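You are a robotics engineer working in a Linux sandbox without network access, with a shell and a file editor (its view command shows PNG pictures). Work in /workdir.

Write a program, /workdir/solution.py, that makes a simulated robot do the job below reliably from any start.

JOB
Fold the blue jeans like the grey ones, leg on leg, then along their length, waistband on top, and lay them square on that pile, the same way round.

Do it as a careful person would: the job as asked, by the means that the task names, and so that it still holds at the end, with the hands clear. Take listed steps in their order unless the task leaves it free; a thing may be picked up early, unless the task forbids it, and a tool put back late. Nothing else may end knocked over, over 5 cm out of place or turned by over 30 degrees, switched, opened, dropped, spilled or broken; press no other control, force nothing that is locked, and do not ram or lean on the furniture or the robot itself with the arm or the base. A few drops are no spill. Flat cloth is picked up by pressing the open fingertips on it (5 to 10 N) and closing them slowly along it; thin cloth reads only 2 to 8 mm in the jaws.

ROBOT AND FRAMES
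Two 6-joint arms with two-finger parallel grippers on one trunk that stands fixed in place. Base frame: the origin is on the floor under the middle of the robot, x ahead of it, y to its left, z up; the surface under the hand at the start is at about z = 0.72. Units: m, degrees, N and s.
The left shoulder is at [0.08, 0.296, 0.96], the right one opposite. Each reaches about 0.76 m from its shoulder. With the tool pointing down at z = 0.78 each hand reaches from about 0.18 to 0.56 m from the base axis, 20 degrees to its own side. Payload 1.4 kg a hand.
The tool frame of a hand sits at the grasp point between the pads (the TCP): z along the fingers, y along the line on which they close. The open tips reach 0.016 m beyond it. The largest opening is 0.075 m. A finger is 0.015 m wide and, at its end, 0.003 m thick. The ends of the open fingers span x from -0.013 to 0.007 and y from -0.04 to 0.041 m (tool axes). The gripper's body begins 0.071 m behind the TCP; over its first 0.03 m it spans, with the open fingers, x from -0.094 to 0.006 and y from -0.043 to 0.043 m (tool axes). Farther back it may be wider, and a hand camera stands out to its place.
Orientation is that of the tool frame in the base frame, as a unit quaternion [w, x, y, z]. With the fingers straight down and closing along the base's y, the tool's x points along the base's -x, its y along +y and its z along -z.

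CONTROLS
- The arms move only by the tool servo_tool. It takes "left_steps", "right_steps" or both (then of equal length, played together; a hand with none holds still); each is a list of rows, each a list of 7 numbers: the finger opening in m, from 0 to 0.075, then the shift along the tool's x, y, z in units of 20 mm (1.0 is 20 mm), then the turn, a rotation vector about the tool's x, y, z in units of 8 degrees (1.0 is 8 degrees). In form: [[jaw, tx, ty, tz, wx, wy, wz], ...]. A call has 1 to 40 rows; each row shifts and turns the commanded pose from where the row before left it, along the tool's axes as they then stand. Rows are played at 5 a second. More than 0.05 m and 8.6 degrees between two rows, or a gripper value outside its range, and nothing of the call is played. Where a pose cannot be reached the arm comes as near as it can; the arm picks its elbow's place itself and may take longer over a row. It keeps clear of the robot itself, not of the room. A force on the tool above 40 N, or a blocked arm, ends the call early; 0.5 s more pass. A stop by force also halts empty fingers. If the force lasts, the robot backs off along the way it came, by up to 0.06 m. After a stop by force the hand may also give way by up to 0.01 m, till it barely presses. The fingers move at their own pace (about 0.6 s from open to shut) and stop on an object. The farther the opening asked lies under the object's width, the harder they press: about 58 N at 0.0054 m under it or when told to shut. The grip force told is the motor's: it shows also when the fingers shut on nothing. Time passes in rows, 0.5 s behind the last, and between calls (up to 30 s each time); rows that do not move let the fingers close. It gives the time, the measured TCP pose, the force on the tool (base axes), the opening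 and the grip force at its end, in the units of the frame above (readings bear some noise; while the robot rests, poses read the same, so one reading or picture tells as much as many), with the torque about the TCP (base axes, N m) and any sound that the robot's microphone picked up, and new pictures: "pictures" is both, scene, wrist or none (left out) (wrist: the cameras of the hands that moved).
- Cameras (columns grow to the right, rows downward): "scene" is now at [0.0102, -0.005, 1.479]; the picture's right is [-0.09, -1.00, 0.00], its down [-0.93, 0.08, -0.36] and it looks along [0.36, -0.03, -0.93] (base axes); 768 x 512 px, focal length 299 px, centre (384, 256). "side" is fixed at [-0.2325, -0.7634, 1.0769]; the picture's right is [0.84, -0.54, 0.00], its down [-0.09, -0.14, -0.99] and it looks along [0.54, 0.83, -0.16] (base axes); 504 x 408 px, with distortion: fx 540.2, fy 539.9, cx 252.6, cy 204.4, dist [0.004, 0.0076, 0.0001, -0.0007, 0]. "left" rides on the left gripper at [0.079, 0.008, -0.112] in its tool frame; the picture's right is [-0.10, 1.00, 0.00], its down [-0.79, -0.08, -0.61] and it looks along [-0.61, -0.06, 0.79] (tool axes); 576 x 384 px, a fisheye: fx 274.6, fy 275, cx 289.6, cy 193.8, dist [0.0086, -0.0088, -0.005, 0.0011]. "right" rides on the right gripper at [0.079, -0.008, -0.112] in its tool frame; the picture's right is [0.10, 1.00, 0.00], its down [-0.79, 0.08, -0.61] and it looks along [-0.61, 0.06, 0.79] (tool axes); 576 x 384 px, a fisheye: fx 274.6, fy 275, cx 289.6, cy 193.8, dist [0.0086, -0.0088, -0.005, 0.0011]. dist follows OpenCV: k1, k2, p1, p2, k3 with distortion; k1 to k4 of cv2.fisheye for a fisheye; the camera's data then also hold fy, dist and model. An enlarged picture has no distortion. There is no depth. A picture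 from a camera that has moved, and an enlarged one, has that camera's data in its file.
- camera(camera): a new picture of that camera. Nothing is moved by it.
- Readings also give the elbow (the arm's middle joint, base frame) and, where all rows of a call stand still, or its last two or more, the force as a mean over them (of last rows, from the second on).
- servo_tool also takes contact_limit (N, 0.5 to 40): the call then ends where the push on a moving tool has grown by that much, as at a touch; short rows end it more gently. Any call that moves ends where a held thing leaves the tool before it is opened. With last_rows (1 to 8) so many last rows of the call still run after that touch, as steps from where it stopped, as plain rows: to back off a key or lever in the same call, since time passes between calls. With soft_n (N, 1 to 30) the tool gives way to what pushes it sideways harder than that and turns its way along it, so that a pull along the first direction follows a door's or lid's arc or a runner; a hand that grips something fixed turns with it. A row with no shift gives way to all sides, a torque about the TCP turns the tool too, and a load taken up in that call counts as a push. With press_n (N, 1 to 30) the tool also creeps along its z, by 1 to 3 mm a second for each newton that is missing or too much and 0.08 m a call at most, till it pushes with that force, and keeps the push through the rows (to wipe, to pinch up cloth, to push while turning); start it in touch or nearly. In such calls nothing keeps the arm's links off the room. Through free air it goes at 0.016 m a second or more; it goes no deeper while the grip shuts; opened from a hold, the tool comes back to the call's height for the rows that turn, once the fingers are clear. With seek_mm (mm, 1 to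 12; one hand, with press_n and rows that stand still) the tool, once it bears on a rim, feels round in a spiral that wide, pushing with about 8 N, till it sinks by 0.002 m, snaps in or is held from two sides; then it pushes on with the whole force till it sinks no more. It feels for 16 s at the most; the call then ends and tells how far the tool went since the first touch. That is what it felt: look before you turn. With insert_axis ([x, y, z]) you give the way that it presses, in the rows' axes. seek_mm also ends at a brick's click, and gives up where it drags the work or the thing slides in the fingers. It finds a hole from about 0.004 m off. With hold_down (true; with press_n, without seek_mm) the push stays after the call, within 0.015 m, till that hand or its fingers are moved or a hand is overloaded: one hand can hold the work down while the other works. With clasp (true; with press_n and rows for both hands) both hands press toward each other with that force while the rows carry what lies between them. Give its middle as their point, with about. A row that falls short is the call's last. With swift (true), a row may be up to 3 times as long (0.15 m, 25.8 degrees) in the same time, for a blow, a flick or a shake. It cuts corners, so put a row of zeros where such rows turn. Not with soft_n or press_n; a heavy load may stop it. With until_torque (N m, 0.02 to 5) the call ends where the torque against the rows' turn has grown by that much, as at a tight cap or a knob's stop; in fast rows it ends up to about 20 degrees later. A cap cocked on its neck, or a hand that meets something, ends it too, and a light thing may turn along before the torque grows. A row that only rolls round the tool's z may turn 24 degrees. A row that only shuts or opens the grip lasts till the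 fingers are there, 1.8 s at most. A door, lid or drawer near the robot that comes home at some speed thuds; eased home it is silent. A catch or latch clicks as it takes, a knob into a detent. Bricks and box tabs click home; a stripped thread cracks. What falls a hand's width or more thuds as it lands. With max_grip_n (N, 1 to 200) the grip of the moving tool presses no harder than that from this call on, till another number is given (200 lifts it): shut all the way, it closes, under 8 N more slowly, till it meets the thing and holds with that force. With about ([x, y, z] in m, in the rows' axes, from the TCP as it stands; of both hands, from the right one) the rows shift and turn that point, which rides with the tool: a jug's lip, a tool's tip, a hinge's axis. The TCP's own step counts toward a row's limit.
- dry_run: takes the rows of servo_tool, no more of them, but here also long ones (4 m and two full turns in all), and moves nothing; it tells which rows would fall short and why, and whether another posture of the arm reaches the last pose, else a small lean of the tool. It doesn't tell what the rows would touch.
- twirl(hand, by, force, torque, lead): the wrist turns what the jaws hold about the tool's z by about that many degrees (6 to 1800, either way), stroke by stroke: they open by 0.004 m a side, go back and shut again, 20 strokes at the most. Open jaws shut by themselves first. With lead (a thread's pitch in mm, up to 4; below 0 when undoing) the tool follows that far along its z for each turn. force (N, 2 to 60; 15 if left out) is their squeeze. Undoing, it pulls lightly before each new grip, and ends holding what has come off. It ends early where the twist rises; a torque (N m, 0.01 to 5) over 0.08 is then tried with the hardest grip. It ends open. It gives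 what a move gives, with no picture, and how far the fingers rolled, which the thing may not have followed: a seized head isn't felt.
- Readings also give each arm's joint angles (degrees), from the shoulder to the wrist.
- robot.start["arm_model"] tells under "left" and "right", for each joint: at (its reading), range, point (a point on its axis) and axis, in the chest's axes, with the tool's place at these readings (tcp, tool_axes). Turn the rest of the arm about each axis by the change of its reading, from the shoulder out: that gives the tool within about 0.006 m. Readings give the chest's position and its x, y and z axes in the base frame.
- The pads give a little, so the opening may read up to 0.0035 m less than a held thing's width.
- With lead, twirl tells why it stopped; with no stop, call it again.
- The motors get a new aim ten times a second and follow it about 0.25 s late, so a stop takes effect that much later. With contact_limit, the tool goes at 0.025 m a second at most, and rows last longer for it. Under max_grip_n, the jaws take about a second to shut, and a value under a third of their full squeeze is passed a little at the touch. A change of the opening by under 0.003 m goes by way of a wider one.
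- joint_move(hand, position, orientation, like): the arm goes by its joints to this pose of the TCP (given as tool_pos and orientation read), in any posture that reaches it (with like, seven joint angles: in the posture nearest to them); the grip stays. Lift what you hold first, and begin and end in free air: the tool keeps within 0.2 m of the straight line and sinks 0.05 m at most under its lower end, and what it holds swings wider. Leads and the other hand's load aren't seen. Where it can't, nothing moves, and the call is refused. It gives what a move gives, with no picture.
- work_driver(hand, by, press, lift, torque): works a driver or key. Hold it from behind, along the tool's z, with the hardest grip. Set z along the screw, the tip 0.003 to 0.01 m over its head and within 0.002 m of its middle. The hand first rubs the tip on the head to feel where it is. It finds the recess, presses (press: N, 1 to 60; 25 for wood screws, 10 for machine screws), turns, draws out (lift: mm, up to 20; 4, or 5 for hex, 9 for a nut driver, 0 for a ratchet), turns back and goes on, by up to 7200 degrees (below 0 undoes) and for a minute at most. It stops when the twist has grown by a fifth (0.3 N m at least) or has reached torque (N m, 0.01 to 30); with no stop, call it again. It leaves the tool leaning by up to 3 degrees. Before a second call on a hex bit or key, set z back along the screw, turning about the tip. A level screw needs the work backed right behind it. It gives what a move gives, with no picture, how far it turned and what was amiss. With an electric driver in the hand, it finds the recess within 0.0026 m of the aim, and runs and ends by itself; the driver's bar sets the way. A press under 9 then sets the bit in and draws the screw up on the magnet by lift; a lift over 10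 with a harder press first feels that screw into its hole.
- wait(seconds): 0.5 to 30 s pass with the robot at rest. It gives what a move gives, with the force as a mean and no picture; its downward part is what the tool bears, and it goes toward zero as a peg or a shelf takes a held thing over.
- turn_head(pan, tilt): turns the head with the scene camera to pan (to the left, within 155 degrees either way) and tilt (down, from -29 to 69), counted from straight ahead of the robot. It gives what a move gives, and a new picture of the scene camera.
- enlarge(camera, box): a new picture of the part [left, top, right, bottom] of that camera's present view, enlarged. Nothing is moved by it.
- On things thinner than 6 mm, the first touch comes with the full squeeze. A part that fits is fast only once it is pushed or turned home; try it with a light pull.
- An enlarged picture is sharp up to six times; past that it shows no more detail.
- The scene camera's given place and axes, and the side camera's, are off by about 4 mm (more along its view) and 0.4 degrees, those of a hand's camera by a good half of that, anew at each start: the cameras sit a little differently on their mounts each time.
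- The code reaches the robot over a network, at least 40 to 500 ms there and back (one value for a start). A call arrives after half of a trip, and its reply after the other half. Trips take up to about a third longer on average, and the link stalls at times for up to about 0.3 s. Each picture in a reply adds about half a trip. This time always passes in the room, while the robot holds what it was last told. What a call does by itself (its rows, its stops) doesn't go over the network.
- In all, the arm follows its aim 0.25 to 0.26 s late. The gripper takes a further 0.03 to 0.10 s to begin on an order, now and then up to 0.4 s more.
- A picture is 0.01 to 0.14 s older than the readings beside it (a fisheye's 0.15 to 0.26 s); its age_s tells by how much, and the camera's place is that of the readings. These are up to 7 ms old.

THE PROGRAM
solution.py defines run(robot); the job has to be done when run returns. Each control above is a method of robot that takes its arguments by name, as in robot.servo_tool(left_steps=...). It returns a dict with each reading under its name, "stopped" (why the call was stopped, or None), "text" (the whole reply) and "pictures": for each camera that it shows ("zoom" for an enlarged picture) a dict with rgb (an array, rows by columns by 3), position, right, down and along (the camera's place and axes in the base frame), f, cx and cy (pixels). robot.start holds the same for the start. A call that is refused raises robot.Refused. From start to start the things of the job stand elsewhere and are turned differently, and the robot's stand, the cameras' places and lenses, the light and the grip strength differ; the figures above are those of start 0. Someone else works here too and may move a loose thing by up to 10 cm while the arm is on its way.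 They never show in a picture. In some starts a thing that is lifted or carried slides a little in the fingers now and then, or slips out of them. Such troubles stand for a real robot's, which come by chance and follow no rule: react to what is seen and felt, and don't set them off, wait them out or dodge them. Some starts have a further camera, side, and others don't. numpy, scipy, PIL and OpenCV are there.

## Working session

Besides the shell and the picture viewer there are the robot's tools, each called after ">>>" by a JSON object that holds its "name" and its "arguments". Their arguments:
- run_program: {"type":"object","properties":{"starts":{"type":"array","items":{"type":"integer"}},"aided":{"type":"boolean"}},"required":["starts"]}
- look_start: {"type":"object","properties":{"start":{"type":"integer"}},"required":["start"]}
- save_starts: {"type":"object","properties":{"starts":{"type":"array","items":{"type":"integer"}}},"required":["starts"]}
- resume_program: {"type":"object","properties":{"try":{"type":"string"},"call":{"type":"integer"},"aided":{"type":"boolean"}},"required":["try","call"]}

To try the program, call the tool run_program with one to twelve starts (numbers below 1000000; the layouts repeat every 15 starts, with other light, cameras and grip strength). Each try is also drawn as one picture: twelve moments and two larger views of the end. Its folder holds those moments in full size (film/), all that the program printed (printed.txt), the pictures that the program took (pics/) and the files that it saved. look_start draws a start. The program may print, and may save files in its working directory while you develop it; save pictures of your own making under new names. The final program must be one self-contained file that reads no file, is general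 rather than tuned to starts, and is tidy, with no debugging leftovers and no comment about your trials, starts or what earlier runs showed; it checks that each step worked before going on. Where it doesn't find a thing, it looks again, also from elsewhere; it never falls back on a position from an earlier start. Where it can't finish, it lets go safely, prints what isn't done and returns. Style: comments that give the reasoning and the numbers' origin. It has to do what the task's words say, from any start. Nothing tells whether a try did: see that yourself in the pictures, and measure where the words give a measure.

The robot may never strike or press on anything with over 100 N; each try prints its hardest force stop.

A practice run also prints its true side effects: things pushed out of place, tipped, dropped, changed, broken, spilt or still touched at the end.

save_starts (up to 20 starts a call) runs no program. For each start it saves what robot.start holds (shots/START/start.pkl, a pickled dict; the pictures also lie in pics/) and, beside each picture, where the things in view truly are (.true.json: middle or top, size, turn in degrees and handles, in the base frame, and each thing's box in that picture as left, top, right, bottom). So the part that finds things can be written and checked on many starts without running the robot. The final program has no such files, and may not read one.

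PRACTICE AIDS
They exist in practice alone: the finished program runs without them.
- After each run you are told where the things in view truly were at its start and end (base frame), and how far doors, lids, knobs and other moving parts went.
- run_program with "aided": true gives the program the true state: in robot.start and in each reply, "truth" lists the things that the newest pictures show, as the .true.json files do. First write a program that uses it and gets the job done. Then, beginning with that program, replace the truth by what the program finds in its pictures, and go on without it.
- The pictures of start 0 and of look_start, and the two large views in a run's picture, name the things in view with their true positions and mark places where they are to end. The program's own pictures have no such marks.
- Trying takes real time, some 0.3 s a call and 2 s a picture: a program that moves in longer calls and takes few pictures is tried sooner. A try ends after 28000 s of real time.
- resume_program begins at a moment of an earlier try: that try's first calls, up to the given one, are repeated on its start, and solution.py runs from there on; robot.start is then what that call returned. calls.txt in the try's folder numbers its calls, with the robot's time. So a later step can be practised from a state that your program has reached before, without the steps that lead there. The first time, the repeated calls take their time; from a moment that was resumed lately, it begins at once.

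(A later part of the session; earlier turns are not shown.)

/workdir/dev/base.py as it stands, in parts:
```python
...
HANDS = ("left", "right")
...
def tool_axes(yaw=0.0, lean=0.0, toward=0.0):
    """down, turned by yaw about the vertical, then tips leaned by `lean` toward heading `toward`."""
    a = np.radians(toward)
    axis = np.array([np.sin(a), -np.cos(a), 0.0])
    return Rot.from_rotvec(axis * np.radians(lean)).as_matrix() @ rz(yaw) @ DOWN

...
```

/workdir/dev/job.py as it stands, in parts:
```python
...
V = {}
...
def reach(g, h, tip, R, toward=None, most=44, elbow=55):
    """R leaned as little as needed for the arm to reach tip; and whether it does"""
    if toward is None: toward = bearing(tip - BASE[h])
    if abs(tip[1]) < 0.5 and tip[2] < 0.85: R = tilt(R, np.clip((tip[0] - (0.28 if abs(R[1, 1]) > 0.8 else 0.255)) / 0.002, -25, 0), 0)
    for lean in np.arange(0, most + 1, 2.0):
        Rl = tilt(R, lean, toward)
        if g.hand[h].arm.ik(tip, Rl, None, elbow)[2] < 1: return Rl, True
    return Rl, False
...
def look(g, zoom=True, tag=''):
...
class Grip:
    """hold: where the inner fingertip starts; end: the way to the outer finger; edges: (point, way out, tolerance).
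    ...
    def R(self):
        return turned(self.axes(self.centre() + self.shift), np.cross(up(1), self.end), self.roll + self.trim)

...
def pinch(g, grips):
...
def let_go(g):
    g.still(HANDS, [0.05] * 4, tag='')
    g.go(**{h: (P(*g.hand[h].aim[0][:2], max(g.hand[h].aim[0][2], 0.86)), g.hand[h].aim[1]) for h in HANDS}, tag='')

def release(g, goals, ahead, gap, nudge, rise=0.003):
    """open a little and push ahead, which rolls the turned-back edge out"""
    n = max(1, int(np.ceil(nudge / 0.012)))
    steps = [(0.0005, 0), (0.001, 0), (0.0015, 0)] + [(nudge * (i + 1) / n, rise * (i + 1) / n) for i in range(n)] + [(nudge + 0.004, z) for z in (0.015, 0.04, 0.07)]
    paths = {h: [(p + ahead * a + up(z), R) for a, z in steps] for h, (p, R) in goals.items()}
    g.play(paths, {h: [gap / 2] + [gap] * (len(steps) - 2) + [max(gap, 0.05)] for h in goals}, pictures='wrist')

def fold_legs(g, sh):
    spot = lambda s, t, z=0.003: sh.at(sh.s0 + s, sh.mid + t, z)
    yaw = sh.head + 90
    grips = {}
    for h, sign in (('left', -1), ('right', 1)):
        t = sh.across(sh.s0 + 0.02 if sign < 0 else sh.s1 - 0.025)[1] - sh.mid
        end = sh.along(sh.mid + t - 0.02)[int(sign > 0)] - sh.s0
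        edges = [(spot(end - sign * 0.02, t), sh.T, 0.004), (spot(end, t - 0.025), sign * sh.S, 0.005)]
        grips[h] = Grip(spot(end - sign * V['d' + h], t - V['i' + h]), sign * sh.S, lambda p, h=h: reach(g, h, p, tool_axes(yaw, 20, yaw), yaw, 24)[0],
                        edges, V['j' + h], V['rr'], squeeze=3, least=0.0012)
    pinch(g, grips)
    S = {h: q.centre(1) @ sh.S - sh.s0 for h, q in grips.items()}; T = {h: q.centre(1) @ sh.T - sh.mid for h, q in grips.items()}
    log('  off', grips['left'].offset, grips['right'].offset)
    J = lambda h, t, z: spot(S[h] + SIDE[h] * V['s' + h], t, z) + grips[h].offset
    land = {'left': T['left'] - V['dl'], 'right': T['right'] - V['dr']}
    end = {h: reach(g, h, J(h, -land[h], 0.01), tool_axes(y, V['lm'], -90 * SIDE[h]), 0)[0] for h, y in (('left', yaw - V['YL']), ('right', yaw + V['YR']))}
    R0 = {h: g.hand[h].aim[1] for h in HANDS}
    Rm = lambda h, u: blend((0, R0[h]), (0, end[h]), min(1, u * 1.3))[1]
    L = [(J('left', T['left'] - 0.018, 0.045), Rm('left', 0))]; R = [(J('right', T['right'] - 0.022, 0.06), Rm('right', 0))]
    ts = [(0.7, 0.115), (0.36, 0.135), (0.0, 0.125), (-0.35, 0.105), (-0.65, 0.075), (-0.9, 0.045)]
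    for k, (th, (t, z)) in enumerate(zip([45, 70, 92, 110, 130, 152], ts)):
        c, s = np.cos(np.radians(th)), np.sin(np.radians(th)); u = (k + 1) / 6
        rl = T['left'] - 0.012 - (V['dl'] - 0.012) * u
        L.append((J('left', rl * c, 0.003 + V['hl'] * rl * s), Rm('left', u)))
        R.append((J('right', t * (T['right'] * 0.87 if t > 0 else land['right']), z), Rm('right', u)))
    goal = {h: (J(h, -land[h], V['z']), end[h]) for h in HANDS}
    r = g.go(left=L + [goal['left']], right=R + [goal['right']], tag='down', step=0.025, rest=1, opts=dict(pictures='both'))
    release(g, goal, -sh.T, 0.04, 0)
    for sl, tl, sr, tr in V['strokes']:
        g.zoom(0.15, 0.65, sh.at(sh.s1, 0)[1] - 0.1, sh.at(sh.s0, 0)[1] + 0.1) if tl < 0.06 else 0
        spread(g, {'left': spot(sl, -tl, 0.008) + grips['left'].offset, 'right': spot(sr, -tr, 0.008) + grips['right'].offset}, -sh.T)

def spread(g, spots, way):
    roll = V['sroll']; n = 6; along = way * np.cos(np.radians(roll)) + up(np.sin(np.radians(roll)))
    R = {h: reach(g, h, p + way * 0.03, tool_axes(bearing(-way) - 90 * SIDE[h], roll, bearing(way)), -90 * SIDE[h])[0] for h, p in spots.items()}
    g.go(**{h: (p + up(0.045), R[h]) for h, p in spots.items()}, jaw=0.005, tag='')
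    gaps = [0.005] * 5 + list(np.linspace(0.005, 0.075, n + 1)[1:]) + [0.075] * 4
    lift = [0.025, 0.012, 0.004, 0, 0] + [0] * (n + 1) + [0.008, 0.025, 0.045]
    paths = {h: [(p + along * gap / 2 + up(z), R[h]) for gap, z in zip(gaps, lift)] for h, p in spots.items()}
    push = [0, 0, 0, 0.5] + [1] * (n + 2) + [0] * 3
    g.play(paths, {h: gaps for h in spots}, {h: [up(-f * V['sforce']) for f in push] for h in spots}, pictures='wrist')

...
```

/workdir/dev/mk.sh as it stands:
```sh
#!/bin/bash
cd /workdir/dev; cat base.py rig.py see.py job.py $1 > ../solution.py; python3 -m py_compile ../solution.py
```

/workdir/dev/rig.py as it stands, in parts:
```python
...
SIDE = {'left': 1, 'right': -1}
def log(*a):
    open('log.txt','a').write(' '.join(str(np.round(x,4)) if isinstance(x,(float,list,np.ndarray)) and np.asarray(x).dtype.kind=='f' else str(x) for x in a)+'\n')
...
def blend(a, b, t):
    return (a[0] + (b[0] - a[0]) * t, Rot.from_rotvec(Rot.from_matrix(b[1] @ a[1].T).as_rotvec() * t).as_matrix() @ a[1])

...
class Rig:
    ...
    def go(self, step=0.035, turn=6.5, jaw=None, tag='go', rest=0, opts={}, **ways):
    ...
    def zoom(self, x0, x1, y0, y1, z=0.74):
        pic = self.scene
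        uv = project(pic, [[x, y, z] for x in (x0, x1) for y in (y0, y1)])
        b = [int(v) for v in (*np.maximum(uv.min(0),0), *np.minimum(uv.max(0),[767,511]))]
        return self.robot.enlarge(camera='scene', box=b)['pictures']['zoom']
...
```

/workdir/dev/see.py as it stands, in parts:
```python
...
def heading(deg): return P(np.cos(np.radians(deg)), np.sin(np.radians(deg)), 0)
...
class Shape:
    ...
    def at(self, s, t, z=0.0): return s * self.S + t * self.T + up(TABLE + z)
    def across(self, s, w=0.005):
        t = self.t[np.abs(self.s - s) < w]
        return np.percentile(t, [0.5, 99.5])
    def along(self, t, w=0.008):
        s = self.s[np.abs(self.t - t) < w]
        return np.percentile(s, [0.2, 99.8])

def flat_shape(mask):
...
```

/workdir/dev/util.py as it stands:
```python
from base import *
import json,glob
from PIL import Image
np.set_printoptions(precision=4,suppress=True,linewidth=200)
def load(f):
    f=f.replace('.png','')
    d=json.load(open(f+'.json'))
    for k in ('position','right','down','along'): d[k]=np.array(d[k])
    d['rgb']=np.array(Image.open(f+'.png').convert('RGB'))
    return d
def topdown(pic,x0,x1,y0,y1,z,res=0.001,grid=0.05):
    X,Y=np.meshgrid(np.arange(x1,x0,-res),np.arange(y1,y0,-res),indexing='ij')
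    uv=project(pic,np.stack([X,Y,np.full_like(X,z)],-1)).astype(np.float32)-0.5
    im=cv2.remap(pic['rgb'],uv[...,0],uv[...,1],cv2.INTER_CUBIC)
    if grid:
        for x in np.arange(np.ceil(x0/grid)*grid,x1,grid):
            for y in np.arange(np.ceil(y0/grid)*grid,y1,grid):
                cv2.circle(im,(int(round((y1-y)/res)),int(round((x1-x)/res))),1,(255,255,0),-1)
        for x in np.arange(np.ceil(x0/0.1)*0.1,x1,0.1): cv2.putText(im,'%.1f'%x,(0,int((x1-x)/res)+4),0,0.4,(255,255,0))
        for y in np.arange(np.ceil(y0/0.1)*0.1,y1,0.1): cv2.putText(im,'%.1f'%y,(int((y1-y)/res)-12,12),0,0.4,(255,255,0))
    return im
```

View /workdir/runs/025_start3/film.png

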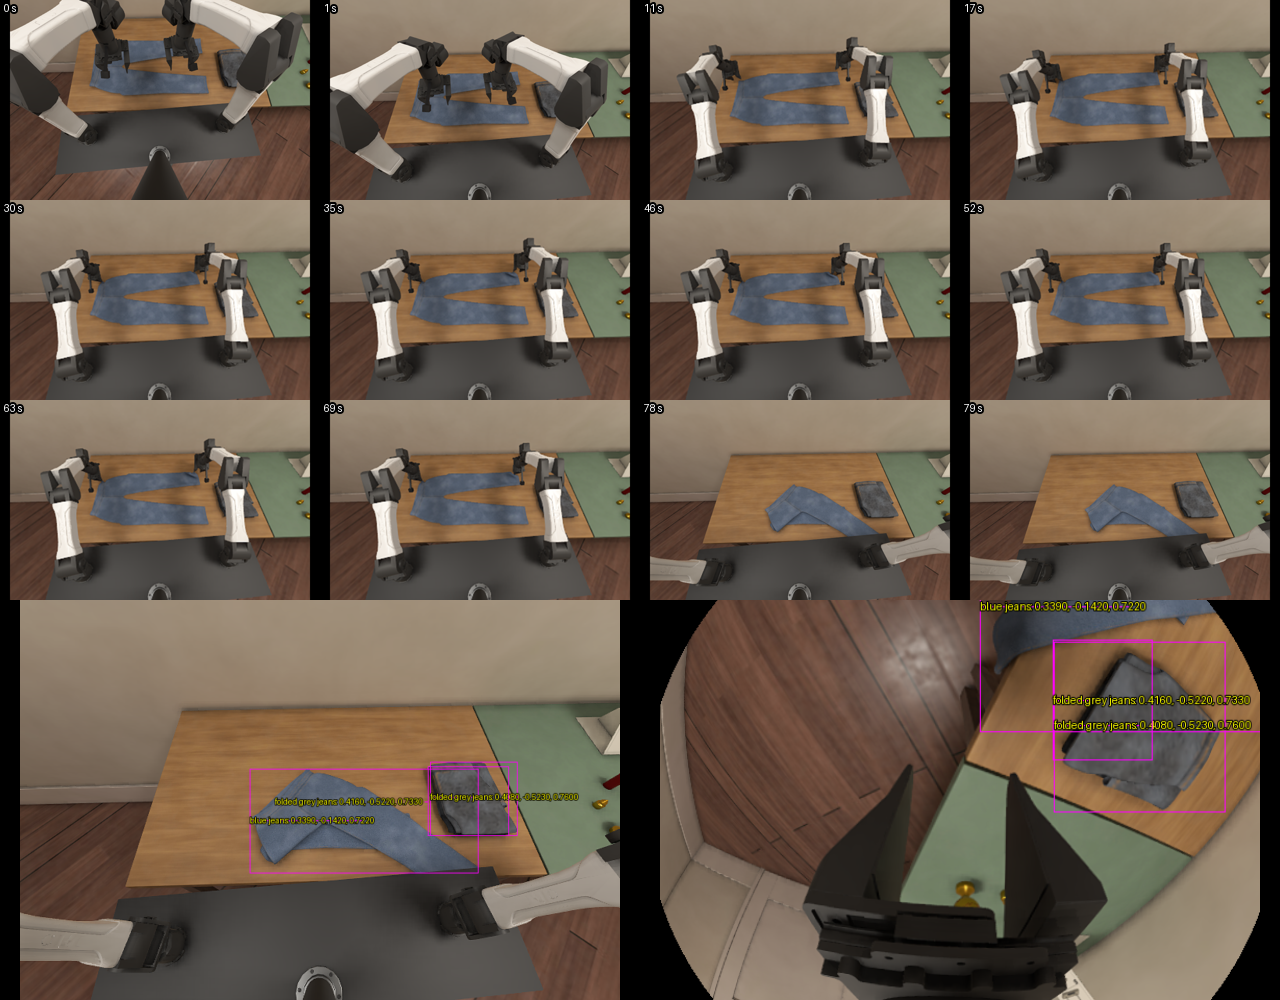

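```bash
cd /workdir/dev; python3 - <<'E'
s=open('job.py').read()
a=s.index("def fold_legs"); b=s.index("def spread")
s=s[:a]+'''def fold_legs(g, sh):
    edge = lambda s: sh.across(sh.s0 + s)[1] - sh.mid
    spot = lambda s, t, z=0.003: sh.at(sh.s0 + s, sh.mid + t, z)
    yaw = sh.head + 90; jaw = V['jaw']
    grips = {}; S = {}; T = {}
    for h, sign, gap in (('left', -1, V['sl']), ('right', 1, V['sr'])):
        t = edge(0.02 if sign < 0 else sh.length - 0.025) - 0.025
        end = sh.along(sh.mid + t)[int(sign > 0)] - sh.s0
        s = end - sign * gap
        y = yaw + (np.degrees(np.arctan2(edge(s + 0.02) - edge(s - 0.02), 0.04)) if sign < 0 else 0)
        out = heading(y - sign * 90); e = edge(s - 0.01 * (sign > 0))
        edges = [(spot(s, e), heading(y), 0.004), (spot(end, t), sign * sh.S, 0.008)]
        grips[h] = Grip(spot(s, e) - heading(y) * V['inset'] - out * jaw / 2, out, lambda p, h=h, y=y: reach(g, h, p, tool_axes(y, 20, y), y, 24)[0],
                        edges, jaw, force=5, least=V['least'])
        S[h], T[h] = s - sign * jaw / 2, e - V['inset']
    pinch(g, grips)
    log('  off', grips['left'].offset, grips['right'].offset)
    J = lambda h, t, z, pull: spot(S[h] - SIDE[h] * pull, t, z) + grips[h].offset
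    land = {'left': T['left'] - V['dl'], 'right': T['right'] - V['dr']}
    end = {h: reach(g, h, J(h, -land[h] - V['adv'], 0.01, 0), tool_axes(y, V['lm'], -90 * SIDE[h]), 0)[0] for h, y in (('left', yaw - V['YL']), ('right', yaw + V['YR']))}
    R0 = {h: g.hand[h].aim[1] for h in HANDS}
    Rm = lambda h, u: blend((0, R0[h]), (0, end[h]), min(1, u * 1.3))[1]
    pl, pr = V['pl'], V['pr']
    L = [(J('left', T['left'] - 0.02, 0.05, 0.01), Rm('left', 0))]; R = [(J('right', T['right'] - 0.022, 0.06, pr), Rm('right', 0))]
    ts = [(0.7, 0.115), (0.36, 0.135), (0.0, 0.125), (-0.35, 0.105), (-0.65, 0.075), (-0.9, 0.045)]
    for k, (th, (t, z)) in enumerate(zip([45, 70, 92, 110, 130, 152], ts)):
        c, s = np.cos(np.radians(th)), np.sin(np.radians(th)); u = (k + 1) / 6
        rl = T['left'] - 0.012 - (V['dl'] - 0.012) * u
        L.append((J('left', rl * c, 0.003 + 0.95 * rl * s, pl), Rm('left', u)))
        R.append((J('right', t * (T['right'] * 0.87 if t > 0 else land['right']), z * V['hr'], pr), Rm('right', u)))
    shot = lambda: g.zoom(0.15, 0.65, sh.at(sh.s1, 0)[1] - 0.1, sh.at(sh.s0, 0)[1] + 0.1)
    g.go(left=L + [(J('left', -land['left'], V['z'], pl), end['left'])], right=R + [(J('right', -land['right'], V['z'], pr), end['right'])], tag='down', step=0.025, rest=1, opts=dict(pictures='wrist'))
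    shot()
    g.go(**{h: (J(h, -land[h], V['z'], V['pull']), end[h]) for h in HANDS}, tag='tight', step=0.008, rest=1)
    goal = {h: (J(h, -land[h] - V['adv'], V['z'], V['pull']), end[h]) for h in HANDS}
    g.go(**goal, tag='adv', step=0.008, rest=1, opts=dict(pictures='both'))
    shot()
    goal = {h: (J(h, -land[h] - V['adv'], 0.012, 0), end[h]) for h in HANDS}
    g.go(**goal, tag='', step=0.008)
    release(g, goal, -sh.T, 0.04, 0)

'''+s[b:]
open('job.py','w').write(s)
E
cat > exp20.py <<'E'
KEY={299.4:0,389.9:1,339.0:3,286.1:4,315.2:5,391.1:6,321.4:7,393.7:8,315.8:9,352.1:10,369.4:11,383.8:12,311.7:13,368.5:14}
def run(robot):
    import warnings; warnings.simplefilter('ignore')
    g=Rig(robot)
    k=KEY.get(round(robot.start['pictures']['scene']['f'],1),2)
    V.update(K=12,sl=0.08,sr=0.036,jaw=0.05,inset=0.010,least=0.0028,dl=0.06,dr=0.05,adv=0.02,z=0.015,YL=45,YR=45,lm=20,pl=0.005,pr=-0.025,pull=0.013,hr=1)
    V.update({0:{},1:dict(pr=-0.04),10:dict(pr=-0.012),3:dict(z=0.025),4:dict(YL=70,YR=80,lm=30),5:dict(YL=0,YR=0,lm=0),7:dict(pr=-0.04,pull=0.02),8:dict(),9:dict(jaw=0.04,sr=0.03),11:dict(sl=0.065),13:dict(hr=0.8),14:dict(pr=-0.055,z=0.02)}.get(k,{}))
    robot.turn_head(pan=-5,tilt=60)
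    v=look(g,False,'flat'); sh=flat_shape(v.blue)
    try:
        log('legs'); fold_legs(g,sh)
    except Again as e: log('GAVE UP',e); let_go(g)
    look(g,tag='end')
E
./mk.sh exp20.py; rm -f log.txt; python3 fake.py 0 1 3 2; grep -E "ik miss|down|adv" log.txt | cut -c1-150
```

```text
start 0 time 33 calls 18
start 1 time 34 calls 18
start 3 time 34 calls 18
start 2 time 35 calls 18
down   t=21.9 L [0.308 0.281 0.727] err [-7. -0. -8.] [-1.  1. -1.] F [ 0.1  0.2 -0.3] w 0.005 
down   t=21.9 R [ 0.225 -0.24   0.73 ] err [-9.  3. -5.] [ 0.  2. -1.] F [-0.6  0.4 -0.6] w 0.005 
adv    t=25.3 L [0.299 0.291 0.738] err [3. 1. 3.] [-0. -2. -1.] F [ 0.1  0.2 -0.3] w 0.005 
adv    t=25.3 R [ 0.214 -0.283  0.735] err [ 3. -3. -0.] [-0. -2.  1.] F [-0.6  0.4 -0.6] w 0.005 
down   t=21.9 L [0.302 0.279 0.727] err [-7. -0. -8.] [-1.  1. -1.] F [ 0.1  0.2 -0.2] w 0.005 
down   t=21.9 R [ 0.221 -0.228  0.73 ] err [-9.  2. -5.] [ 0.  2. -1.] F [0.3 0.6 0. ] w 0.005 
adv    t=25.7 L [0.293 0.288 0.738] err [3. 0. 3.] [-0. -2. -1.] F [ 0.1  0.2 -0.2] w 0.005 
adv    t=25.7 R [ 0.21  -0.285  0.735] err [ 2. -4. -0.] [-0. -2.  1.] F [0.3 0.6 0. ] w 0.005 
down   t=21.9 L [0.378 0.291 0.735] err [ -7.   0. -10.] [-1.  1. -1.] F [-0.3  0.5 -0.3] w 0.005 
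down   t=21.9 R [ 0.299 -0.236  0.743] err [-4.  3. -2.] [ 1.  0. -1.] F [-0.1  0.5  0.3] w 0.005 
adv    t=25.3 L [0.368 0.301 0.749] err [3. 1. 4.] [-0. -2. -1.] F [-0.3  0.5 -0.3] w 0.005 
adv    t=25.3 R [ 0.283 -0.276  0.747] err [3. 0. 2.] [ 0. -2.  0.] F [-0.1  0.5  0.3] w 0.005 
down   t=22.7 L [0.334 0.115 0.725] err [ -9.   1. -10.] [0. 1. 1.] F [-0.1 -1.  -0.1] w 0.005 
down   t=22.7 R [ 0.257 -0.394  0.727] err [-8.  0. -8.] [0. 1. 1.] F [-0.1 -0.5  0.3] w 0.005 
adv    t=26.7 L [0.324 0.126 0.739] err [ 1. -4.  4.] [-1. -1.  1.] F [-0.1 -1.  -0.1] w 0.005 
adv    t=26.7 R [ 0.242 -0.458  0.737] err [ 0. -5.  2.] [-1. -1.  1.] F [-0.1 -0.5  0.3] w 0.005 
```

>>> {"name": "run_program", "arguments": {"starts": [0,1,3,4,5,7,8,9,10,11,13,14], "aided": true}}

```text
start 0: the program ran to its end; ended at 39 s after 20 calls; force stops 0; side effects: none; picture: runs/026_start0/film.png
truly, at the start (base frame, m): blue jeans middle [0.417, 0.023, 0.724]
truly, at the end (base frame, m): blue jeans middle [0.304, 0.027, 0.728]; folded grey jeans middle [0.358, -0.507, 0.76], turned -88.0 degrees; folded grey jeans middle [0.366, -0.505, 0.733], turned -91.0 degrees; gold baseball topper middle [0.191, -0.952, 0.763], turned 45.0 degrees

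start 1: the program ran to its end; ended at 62 s after 29 calls; force stops 0; side effects: none; picture: runs/026_start1/film.png
truly, at the start (base frame, m): blue jeans middle [0.417, 0.023, 0.724]
truly, at the end (base frame, m): blue jeans middle [0.3, 0.027, 0.727]; folded grey jeans middle [0.349, -0.503, 0.76], turned -76.0 degrees; folded grey jeans middle [0.357, -0.5, 0.733], turned -79.0 degrees; gold baseball topper middle [0.191, -0.952, 0.763], turned 45.0 degrees

start 3: the program ran to its end; ended at 39 s after 20 calls; force stops 0; side effects: none; picture: runs/026_start3/film.png
truly, at the start (base frame, m): blue jeans middle [0.487, 0.023, 0.724]
truly, at the end (base frame, m): blue jeans middle [0.367, 0.038, 0.726]; folded grey jeans middle [0.408, -0.523, 0.76], turned -92.0 degrees; folded grey jeans middle [0.416, -0.522, 0.733], turned -95.0 degrees

start 4: the program ran to its end; ended at 41 s after 20 calls; force stops 0; side effects: none; picture: runs/026_start4/film.png
truly, at the start (base frame, m): blue jeans middle [0.452, 0.129, 0.724]; folded grey jeans middle [0.423, -0.393, 0.76], turned -100.0 degrees; folded grey jeans middle [0.432, -0.394, 0.733], turned -102.0 degrees
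truly, at the end (base frame, m): blue jeans middle [0.343, 0.139, 0.728]; gold baseball topper middle [0.226, -0.846, 0.763], turned 45.0 degrees; gold acorn nut middle [0.322, -0.842, 0.74], turned 45.0 degrees; folded grey jeans middle [0.423, -0.393, 0.76], turned -100.0 degrees

start 5: the program ran to its end; ended at 41 s after 22 calls; force stops 0; side effects: none; picture: runs/026_start5/film.png
truly, at the start (base frame, m): blue jeans middle [0.417, -0.048, 0.724]
truly, at the end (base frame, m): blue jeans middle [0.306, -0.042, 0.728]; folded grey jeans middle [0.375, -0.574, 0.76], turned -112.0 degrees; folded grey jeans middle [0.383, -0.576, 0.733], turned -115.0 degrees

start 7: the program ran to its end; ended at 67 s after 29 calls; force stops 0; side effects: none; picture: runs/026_start7/film.png
truly, at the start (base frame, m): blue jeans middle [0.417, -0.048, 0.724]
truly, at the end (base frame, m): blue jeans middle [0.301, -0.045, 0.727]; folded grey jeans middle [0.364, -0.58, 0.76], turned -100.0 degrees; folded grey jeans middle [0.372, -0.581, 0.733], turned -103.0 degrees

start 8: the program ran to its end; ended at 69 s after 31 calls; force stops 0; side effects: none; picture: runs/026_start8/film.png
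truly, at the start (base frame, m): blue jeans middle [0.523, 0.059, 0.724]; folded grey jeans middle [0.506, -0.446, 0.76], turned -105.0 degrees
truly, at the end (base frame, m): blue jeans middle [0.408, 0.064, 0.728]; gold baseball topper middle [0.297, -0.917, 0.763], turned 45.0 degrees

start 9: the program ran to its end; ended at 79 s after 40 calls; force stops 0; side effects: none; picture: runs/026_start9/film.png
truly, at the start (base frame, m): blue jeans middle [0.452, -0.012, 0.724]
truly, at the end (base frame, m): blue jeans middle [0.343, -0.009, 0.728]; folded grey jeans middle [0.381, -0.554, 0.76], turned -91.0 degrees; folded grey jeans middle [0.389, -0.553, 0.733], turned -94.0 degrees

start 10: the program ran to its end; ended at 44 s after 22 calls; force stops 0; side effects: none; picture: runs/026_start10/film.png
truly, at the start (base frame, m): blue jeans middle [0.417, 0.023, 0.724]
truly, at the end (base frame, m): blue jeans middle [0.304, 0.034, 0.728]; folded grey jeans middle [0.405, -0.505, 0.76], turned -108.0 degrees; folded grey jeans middle [0.413, -0.507, 0.733], turned -110.0 degrees; gold baseball topper middle [0.191, -0.952, 0.763], turned 45.0 degrees

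start 11: the program ran to its end; ended at 95 s after 47 calls; force stops 0; side effects: none; picture: runs/026_start11/film.png
truly, at the start (base frame, m): blue jeans middle [0.487, 0.023, 0.724]
truly, at the end (base frame, m): blue jeans middle [0.495, 0.019, 0.724]; folded grey jeans middle [0.466, -0.465, 0.76], turned -111.0 degrees

start 13: the program ran to its end; ended at 54 s after 25 calls; force stops 0; side effects: none; picture: runs/026_start13/film.png
truly, at the start (base frame, m): blue jeans middle [0.417, 0.023, 0.724]; folded grey jeans middle [0.382, -0.49, 0.76], turned -81.0 degrees; folded grey jeans middle [0.39, -0.488, 0.733], turned -83.0 degrees
truly, at the end (base frame, m): blue jeans middle [0.298, 0.028, 0.726]; folded grey jeans middle [0.382, -0.49, 0.76], turned -81.0 degrees; folded grey jeans middle [0.39, -0.488, 0.733], turned -83.0 degrees

start 14: the program ran to its end; ended at 51 s after 20 calls; force stops 0; side effects: none; picture: runs/026_start14/film.png
truly, at the start (base frame, m): blue jeans middle [0.452, -0.083, 0.724]
truly, at the end (base frame, m): blue jeans middle [0.33, -0.074, 0.727]; folded grey jeans middle [0.394, -0.619, 0.76], turned -93.0 degrees; folded grey jeans middle [0.402, -0.618, 0.733], turned -95.0 degrees
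```

```bash
cd /workdir/dev; python3 two.py 026 0.0015 0 1 -1; for s in 0 1 3 4 5 7 8 9 10 11 13 14; do echo "== $s"; grep -E "  w |MISS|down|tight|adv|off|TEXT|GAVE" ../runs/026_start$s/log.txt | cut -c1-130; done
```

```text
== 0
  w ['left', 'right'] [0.0031 0.005 ] [7.5 8.3] [0.0031 0.005 ] [57.8 13.8]
  off [0.0049 0.0121 0.    ] [-0.0021 -0.001  -0.    ]
down   t=26.7 L [0.342 0.294 0.734] err [-1.  0. -1.] [0. 0. 0.] F [ 0.5 -0.8  2.9] w 0.0032 
down   t=26.7 R [ 0.248 -0.245  0.734] err [-7. -2. -1.] [-0.  1. -1.] F [ 1.6 -1.   2.6] w 0.0049 
tight  t=28.7 L [0.337 0.295 0.734] err [-6. -6. -1.] [-1.  1.  0.] F [-1.8 -3.   1.6] w 0.0032 
tight  t=28.7 R [ 0.247 -0.273  0.735] err [-6.  9.  0.] [ 2.  1. -0.] F [-1.2  4.5  1.9] w 0.0049 
adv    t=30.1 L [0.325 0.295 0.735] err [ 1. -8.  0.] [-2. -0.  0.] F [ 4.7 -2.2 -3.5] w 0.0032 
adv    t=30.1 R [ 0.24  -0.273  0.736] err [7. 7. 1.] [ 2. -1. -0.] F [ 3.4  2.3 -1.6] w 0.0049 
== 1
  w ['left', 'right'] [0.0015 0.0051] [6.5 9. ] [0.001  0.0034] [ 0.1 50.4]
  MISS ['left']
  w ['left'] [0.0046] [7.3] [0.0046] [12.1]
  off [ 0.0032 -0.0008 -0.    ] [0.0025 0.0053 0.    ]
down   t=47.1 L [0.335 0.286 0.732] err [-3.  1. -3.] [0. 0. 0.] F [ 0.4 -0.9  2.9] w 0.0044 
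down   t=47.1 R [ 0.249 -0.225  0.734] err [-8. -1. -1.] [-0.  2. -1.] F [ 0.9 -1.5  3.5] w 0.0032 
tight  t=50.0 L [0.331 0.287 0.734] err [-8. -6. -1.] [-2.  1. -0.] F [-5.3 -2.6  1.9] w 0.0044 
tight  t=50.0 R [ 0.248 -0.27   0.734] err [-7.  7. -1.] [ 2.  1. -1.] F [-2.6  4.1  2.8] w 0.0032 
adv    t=51.5 L [0.324 0.288 0.736] err [ 5. -6.  1.] [-1. -1. -0.] F [ 4.2 -2.1 -2.1] w 0.0044 
adv    t=51.5 R [ 0.239 -0.271  0.736] err [5. 5. 1.] [ 1. -1. -0.] F [ 4.9  1.6 -1.6] w 0.0032 
== 3
  w ['left', 'right'] [0.0033 0.0033] [7.4 9.3] [0.0032 0.0033] [60.  60.7]
  off [-0.0036  0.0111  0.    ] [-0.0015  0.003   0.    ]
down   t=26.7 L [0.409 0.302 0.742] err [-1. -1. -3.] [-0.  0. -0.] F [ 1.2 -1.5  2.3] w 0.0034 
down   t=26.7 R [ 0.326 -0.235  0.747] err [-4.  2.  2.] [-0. -0. -1.] F [ 1.8 -0.7  1.3] w 0.003 
tight  t=28.8 L [0.404 0.299 0.745] err [ -6. -12.  -0.] [-2.  1. -0.] F [-5.7 -5.1  0.6] w 0.0031 
tight  t=28.8 R [ 0.323 -0.262  0.748] err [-5. 13.  3.] [ 2.  0. -0.] F [-4.   4.7  1.3] w 0.003 
adv    t=30.2 L [0.39  0.3   0.744] err [  0. -13.  -1.] [-2. -0. -0.] F [ 5.5 -2.9 -2.4] w 0.0031 
adv    t=30.2 R [ 0.313 -0.262  0.746] err [ 4. 12.  1.] [ 3. -1. -0.] F [ 4.9  3.5 -2.4] w 0.003 
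== 4
  w ['left', 'right'] [0.0038 0.0033] [9.  7.1] [0.0039 0.0033] [59.7 60.1]
  off [0.0016 0.0043 0.    ] [-0.004  -0.0024 -0.    ]
down   t=27.4 L [0.376 0.393 0.736] err [-0. -2.  1.] [-0.  0.  0.] F [ 1.1 -0.6  3.9] w 0.0038 
down   t=27.4 R [ 0.294 -0.136  0.733] err [-3. -2. -2.] [-0.  1. -1.] F [ 1.2 -1.1  3.5] w 0.0033 
tight  t=29.3 L [0.371 0.392 0.737] err [ -6. -10.   2.] [-2.  2.  0.] F [-4.2 -6.1  2.4] w 0.0038 
tight  t=29.3 R [ 0.299 -0.157  0.74 ] err [ 4. 15.  5.] [ 3. -1.  1.] F [ 3.9  5.4 -3.8] w 0.0033 
adv    t=30.9 L [0.355 0.391 0.736] err [ -2. -12.   1.] [-2.  1. -0.] F [ 6.1 -0.4 -1.3] w 0.0038 
adv    t=30.9 R [ 0.284 -0.158  0.741] err [ 9. 13.  6.] [ 3. -2.  0.] F [ 4.7  2.  -2.5] w 0.0029 
== 5
  w ['left', 'right'] [0.008  0.0078] [9.5 9.2] [0.0063 0.0032] [ 9.8 51.1]
  off [ 0.0172 -0.0085  0.    ] [ 0.0116 -0.014  -0.    ]
down   t=29.9 L [0.347 0.209 0.733] err [-3.  2. -2.] [0. 1. 0.] F [1.3 1.9 2.4] w 0.0057 
down   t=29.9 R [ 0.263 -0.312  0.734] err [-4.  2. -1.] [ 0.  1. -0.] F [1.2 0.9 3.2] w 0.0032 
tight  t=31.8 L [0.347 0.213 0.732] err [-3. -3. -3.] [-1.  1. -0.] F [ 3.3 -2.   1.2] w 0.0058 
tight  t=31.8 R [ 0.265 -0.342  0.735] err [-0. 10. -0.] [ 2.  0. -0.] F [-3.6  4.1  4.2] w 0.0032 
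adv    t=33.2 L [0.334 0.211 0.734] err [ 4. -6. -1.] [-2. -1.  0.] F [ 5.7 -1.7 -2.2] w 0.0058 
adv    t=33.2 R [ 0.248 -0.342  0.734] err [ 3.  9. -1.] [ 2. -1. -0.] F [ 5.3  3.2 -1.3] w 0.0032 
== 7
  w ['left', 'right'] [0.0036 0.0035] [ 6.4 10. ] [0.0016 0.0033] [51.9 51.6]
  MISS ['left']
  w ['left'] [0.0049] [7.3] [0.0045] [6.1]
  off [-0.0039  0.0087 -0.    ] [-0.0004  0.0059  0.    ]
down   t=49.4 L [0.332 0.221 0.733] err [-4.  1. -2.] [1. 1. 0.] F [0.8 1.1 2.7] w 0.0045 
down   t=49.4 R [ 0.257 -0.292  0.735] err [-4.  1. -0.] [ 0.  1. -0.] F [1.3 0.1 4.5] w 0.0034 
tight  t=52.9 L [0.329 0.228 0.734] err [-8. -7. -1.] [-2.  2. -0.] F [-1.4 -2.8  2.3] w 0.0045 
tight  t=52.9 R [ 0.258 -0.342  0.737] err [ 0. 11.  2.] [ 2.  1. -1.] F [-2.4  5.2  2.8] w 0.0034 
adv    t=54.6 L [0.319 0.229 0.736] err [ 2. -7.  1.] [-2. -0.  0.] F [ 4.  -1.  -2.9] w 0.0045 
adv    t=54.6 R [ 0.242 -0.343  0.736] err [4. 9. 1.] [ 2. -1. -1.] F [ 4.7  1.6 -0.6] w 0.0034 
== 8
  w ['left', 'right'] [0.0019 0.0063] [8.4 5.3] [0.0018 0.0029] [54.5 53.6]
  MISS ['left']
  w ['left'] [0.0068] [8.2] [0.0039] [53.6]
  off [0.0144 0.0053 0.    ] [ 0.0135 -0.0059 -0.    ]
down   t=53.8 L [0.452 0.323 0.735] err [ 1. -1.  0.] [-0. -0.  0.] F [ 0.5 -1.2  2.7] w 0.0038 
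down   t=53.8 R [ 0.372 -0.206  0.734] err [-2. -0. -1.] [ 0.  0. -1.] F [ 2.5 -1.   2.6] w 0.0028 
tight  t=56.5 L [0.448 0.323 0.736] err [-3. -9.  1.] [-1.  1.  0.] F [-5.8 -3.3  1.7] w 0.0038 
tight  t=56.5 R [ 0.372 -0.232  0.735] err [-0. 11.  0.] [2. 0. 0.] F [ 4.2  3.3 -2.7] w 0.003 
adv    t=58.1 L [0.435 0.325 0.734] err [ 4. -8. -1.] [-1. -1.  0.] F [ 7.2 -0.5 -1.8] w 0.0038 
adv    t=58.1 R [ 0.358 -0.234  0.736] err [6. 8. 1.] [ 2. -1.  0.] F [ 4.8  0.1 -1.4] w 0.003 
== 9
  w ['left', 'right'] [0.    0.003] [ 6.1 10.5] [0.    0.003] [ 0. 53.]
  MISS ['left']
  w ['left'] [0.0073] [11.] [0.0025] [53.4]
  MISS ['left']
  w ['left'] [0.0066] [9.7] [0.0036] [53.2]
  off [ 0.0001 -0.0048 -0.    ] [ 0.0086 -0.0104  0.    ]
down   t=65.8 L [0.379 0.257 0.733] err [-2.  1. -2.] [0. 0. 0.] F [ 1.6 -1.4  2.7] w 0.0036 
down   t=65.8 R [ 0.303 -0.29   0.731] err [-7. -0. -4.] [-0.  1. -0.] F [ 1.  -1.1  2.7] w 0.0029 
tight  t=68.3 L [0.373 0.256 0.734] err [-8. -8. -1.] [-2.  1. -0.] F [-3.8 -3.2  1.8] w 0.0036 
tight  t=68.3 R [ 0.307 -0.316  0.736] err [-1. 11.  1.] [ 2.  0. -0.] F [-2.7  5.6  1.4] w 0.0029 
adv    t=69.8 L [0.363 0.256 0.736] err [  2. -10.   1.] [-2. -0.  0.] F [ 4.2 -3.2 -1.7] w 0.0036 
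adv    t=69.8 R [ 0.291 -0.316  0.736] err [ 3. 10.  1.] [ 2. -1. -0.] F [ 4.8  2.5 -1.6] w 0.0029 
== 10
  w ['left', 'right'] [0.0035 0.0043] [8.2 8.6] [0.0035 0.0043] [57.2 11.5]
  off [-0.0011  0.0015  0.    ] [-0.012   0.0059 -0.    ]
down   t=31.3 L [0.345 0.293 0.735] err [-1. -1.  0.] [-0. -0.  0.] F [ 0.3 -1.5  3.1] w 0.0036 
down   t=31.3 R [ 0.242 -0.248  0.737] err [-9. -2.  2.] [ 0.  2. -1.] F [-0.1 -2.4  3.9] w 0.0043 
tight  t=33.4 L [0.34  0.295 0.736] err [-7. -7.  1.] [-2.  1.  1.] F [-4.9 -4.1  1.9] w 0.0036 
tight  t=33.4 R [ 0.242 -0.261  0.736] err [-8. 10.  1.] [ 2.  1. -0.] F [-1.   5.2  3.3] w 0.0043 
adv    t=35.0 L [0.327 0.295 0.736] err [ 1. -8.  1.] [-2. -0.  0.] F [ 5.1 -3.1 -3.4] w 0.0036 
adv    t=35.0 R [ 0.236 -0.261  0.736] err [7. 9. 1.] [ 2. -2. -0.] F [ 4.8  3.7 -1.7] w 0.0043 
== 11
  w ['left', 'right'] [0.0021 0.0023] [8.3 6.7] [0.0021 0.0023] [56.2 53. ]
  MISS ['left', 'right']
  w ['left', 'right'] [0.0046 0.0017] [6.8 9.2] [0.0026 0.0017] [55.5 56. ]
  MISS ['left', 'right']
  w ['left', 'right'] [0.     0.0044] [11.2  8.7] [0.     0.0024] [40.1 56.2]
  MISS ['left', 'right']
  w ['left', 'right'] [0.     0.0087] [8.8 9.5] [0.     0.0082] [38.3 28.1]
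  MISS ['left']
GAVE UP no grip
== 13
  w ['left', 'right'] [0.0019 0.0057] [ 6.9 10.8] [0.0015 0.0036] [51.8 52.4]
  MISS ['left']
  w ['left'] [0.0078] [6.9] [0.0072] [17.4]
  off [-0.0028 -0.0057 -0.    ] [ 0.0055 -0.0088  0.    ]
down   t=39.1 L [0.337 0.282 0.735] err [-0. -2. -0.] [-0. -0. -1.] F [ 0.4 -1.9  3.6] w 0.0072 
down   t=39.1 R [ 0.265 -0.243  0.734] err [-3.  1. -1.] [-0.  1. -1.] F [ 0.  -1.8  2.9] w 0.0033 
tight  t=41.8 L [0.335 0.283 0.736] err [-3. -9.  1.] [-2.  0. -0.] F [-4.9 -3.6  1.9] w 0.0073 
tight  t=41.8 R [ 0.264 -0.277  0.735] err [-2.  5. -0.] [ 1.  1. -1.] F [-1.7  3.9  1.8] w 0.0033 
adv    t=43.4 L [0.324 0.284 0.737] err [ 6. -9.  2.] [-2. -1. -0.] F [ 4.4 -2.1 -1.3] w 0.0072 
adv    t=43.4 R [ 0.253 -0.277  0.736] err [7. 4. 1.] [ 1. -1. -1.] F [ 4.1  2.3 -1.2] w 0.0033 
== 14
  w ['left', 'right'] [0.007  0.0034] [5.8 7.5] [0.0037 0.0034] [54.  53.9]
  off [-0.015  -0.0056 -0.    ] [-0.0126  0.0041 -0.    ]
down   t=32.5 L [0.367 0.183 0.739] err [ 0. -1. -1.] [0. 0. 1.] F [0.9 0.9 3.9] w 0.0035 
down   t=32.5 R [ 0.289 -0.31   0.737] err [-3.  1. -3.] [-0.  1. -0.] F [1.3 2.4 2.4] w 0.0034 
tight  t=36.5 L [0.363 0.184 0.738] err [-5. -8. -2.] [-2.  1.  0.] F [ 2.5 -2.9  0.7] w 0.0036 
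tight  t=36.5 R [ 0.287 -0.37   0.741] err [-1. 10.  1.] [ 2.  1. -0.] F [-2.7  5.1  1.4] w 0.0034 
adv    t=38.3 L [0.35  0.183 0.74 ] err [  2. -10.   0.] [-2. -1.  0.] F [ 4.8 -1.1 -3.4] w 0.0036 
adv    t=38.3 R [ 0.271 -0.369  0.741] err [3. 9. 1.] [ 2. -1. -0.] F [ 5.3  1.7 -2.2] w 0.0034 
```

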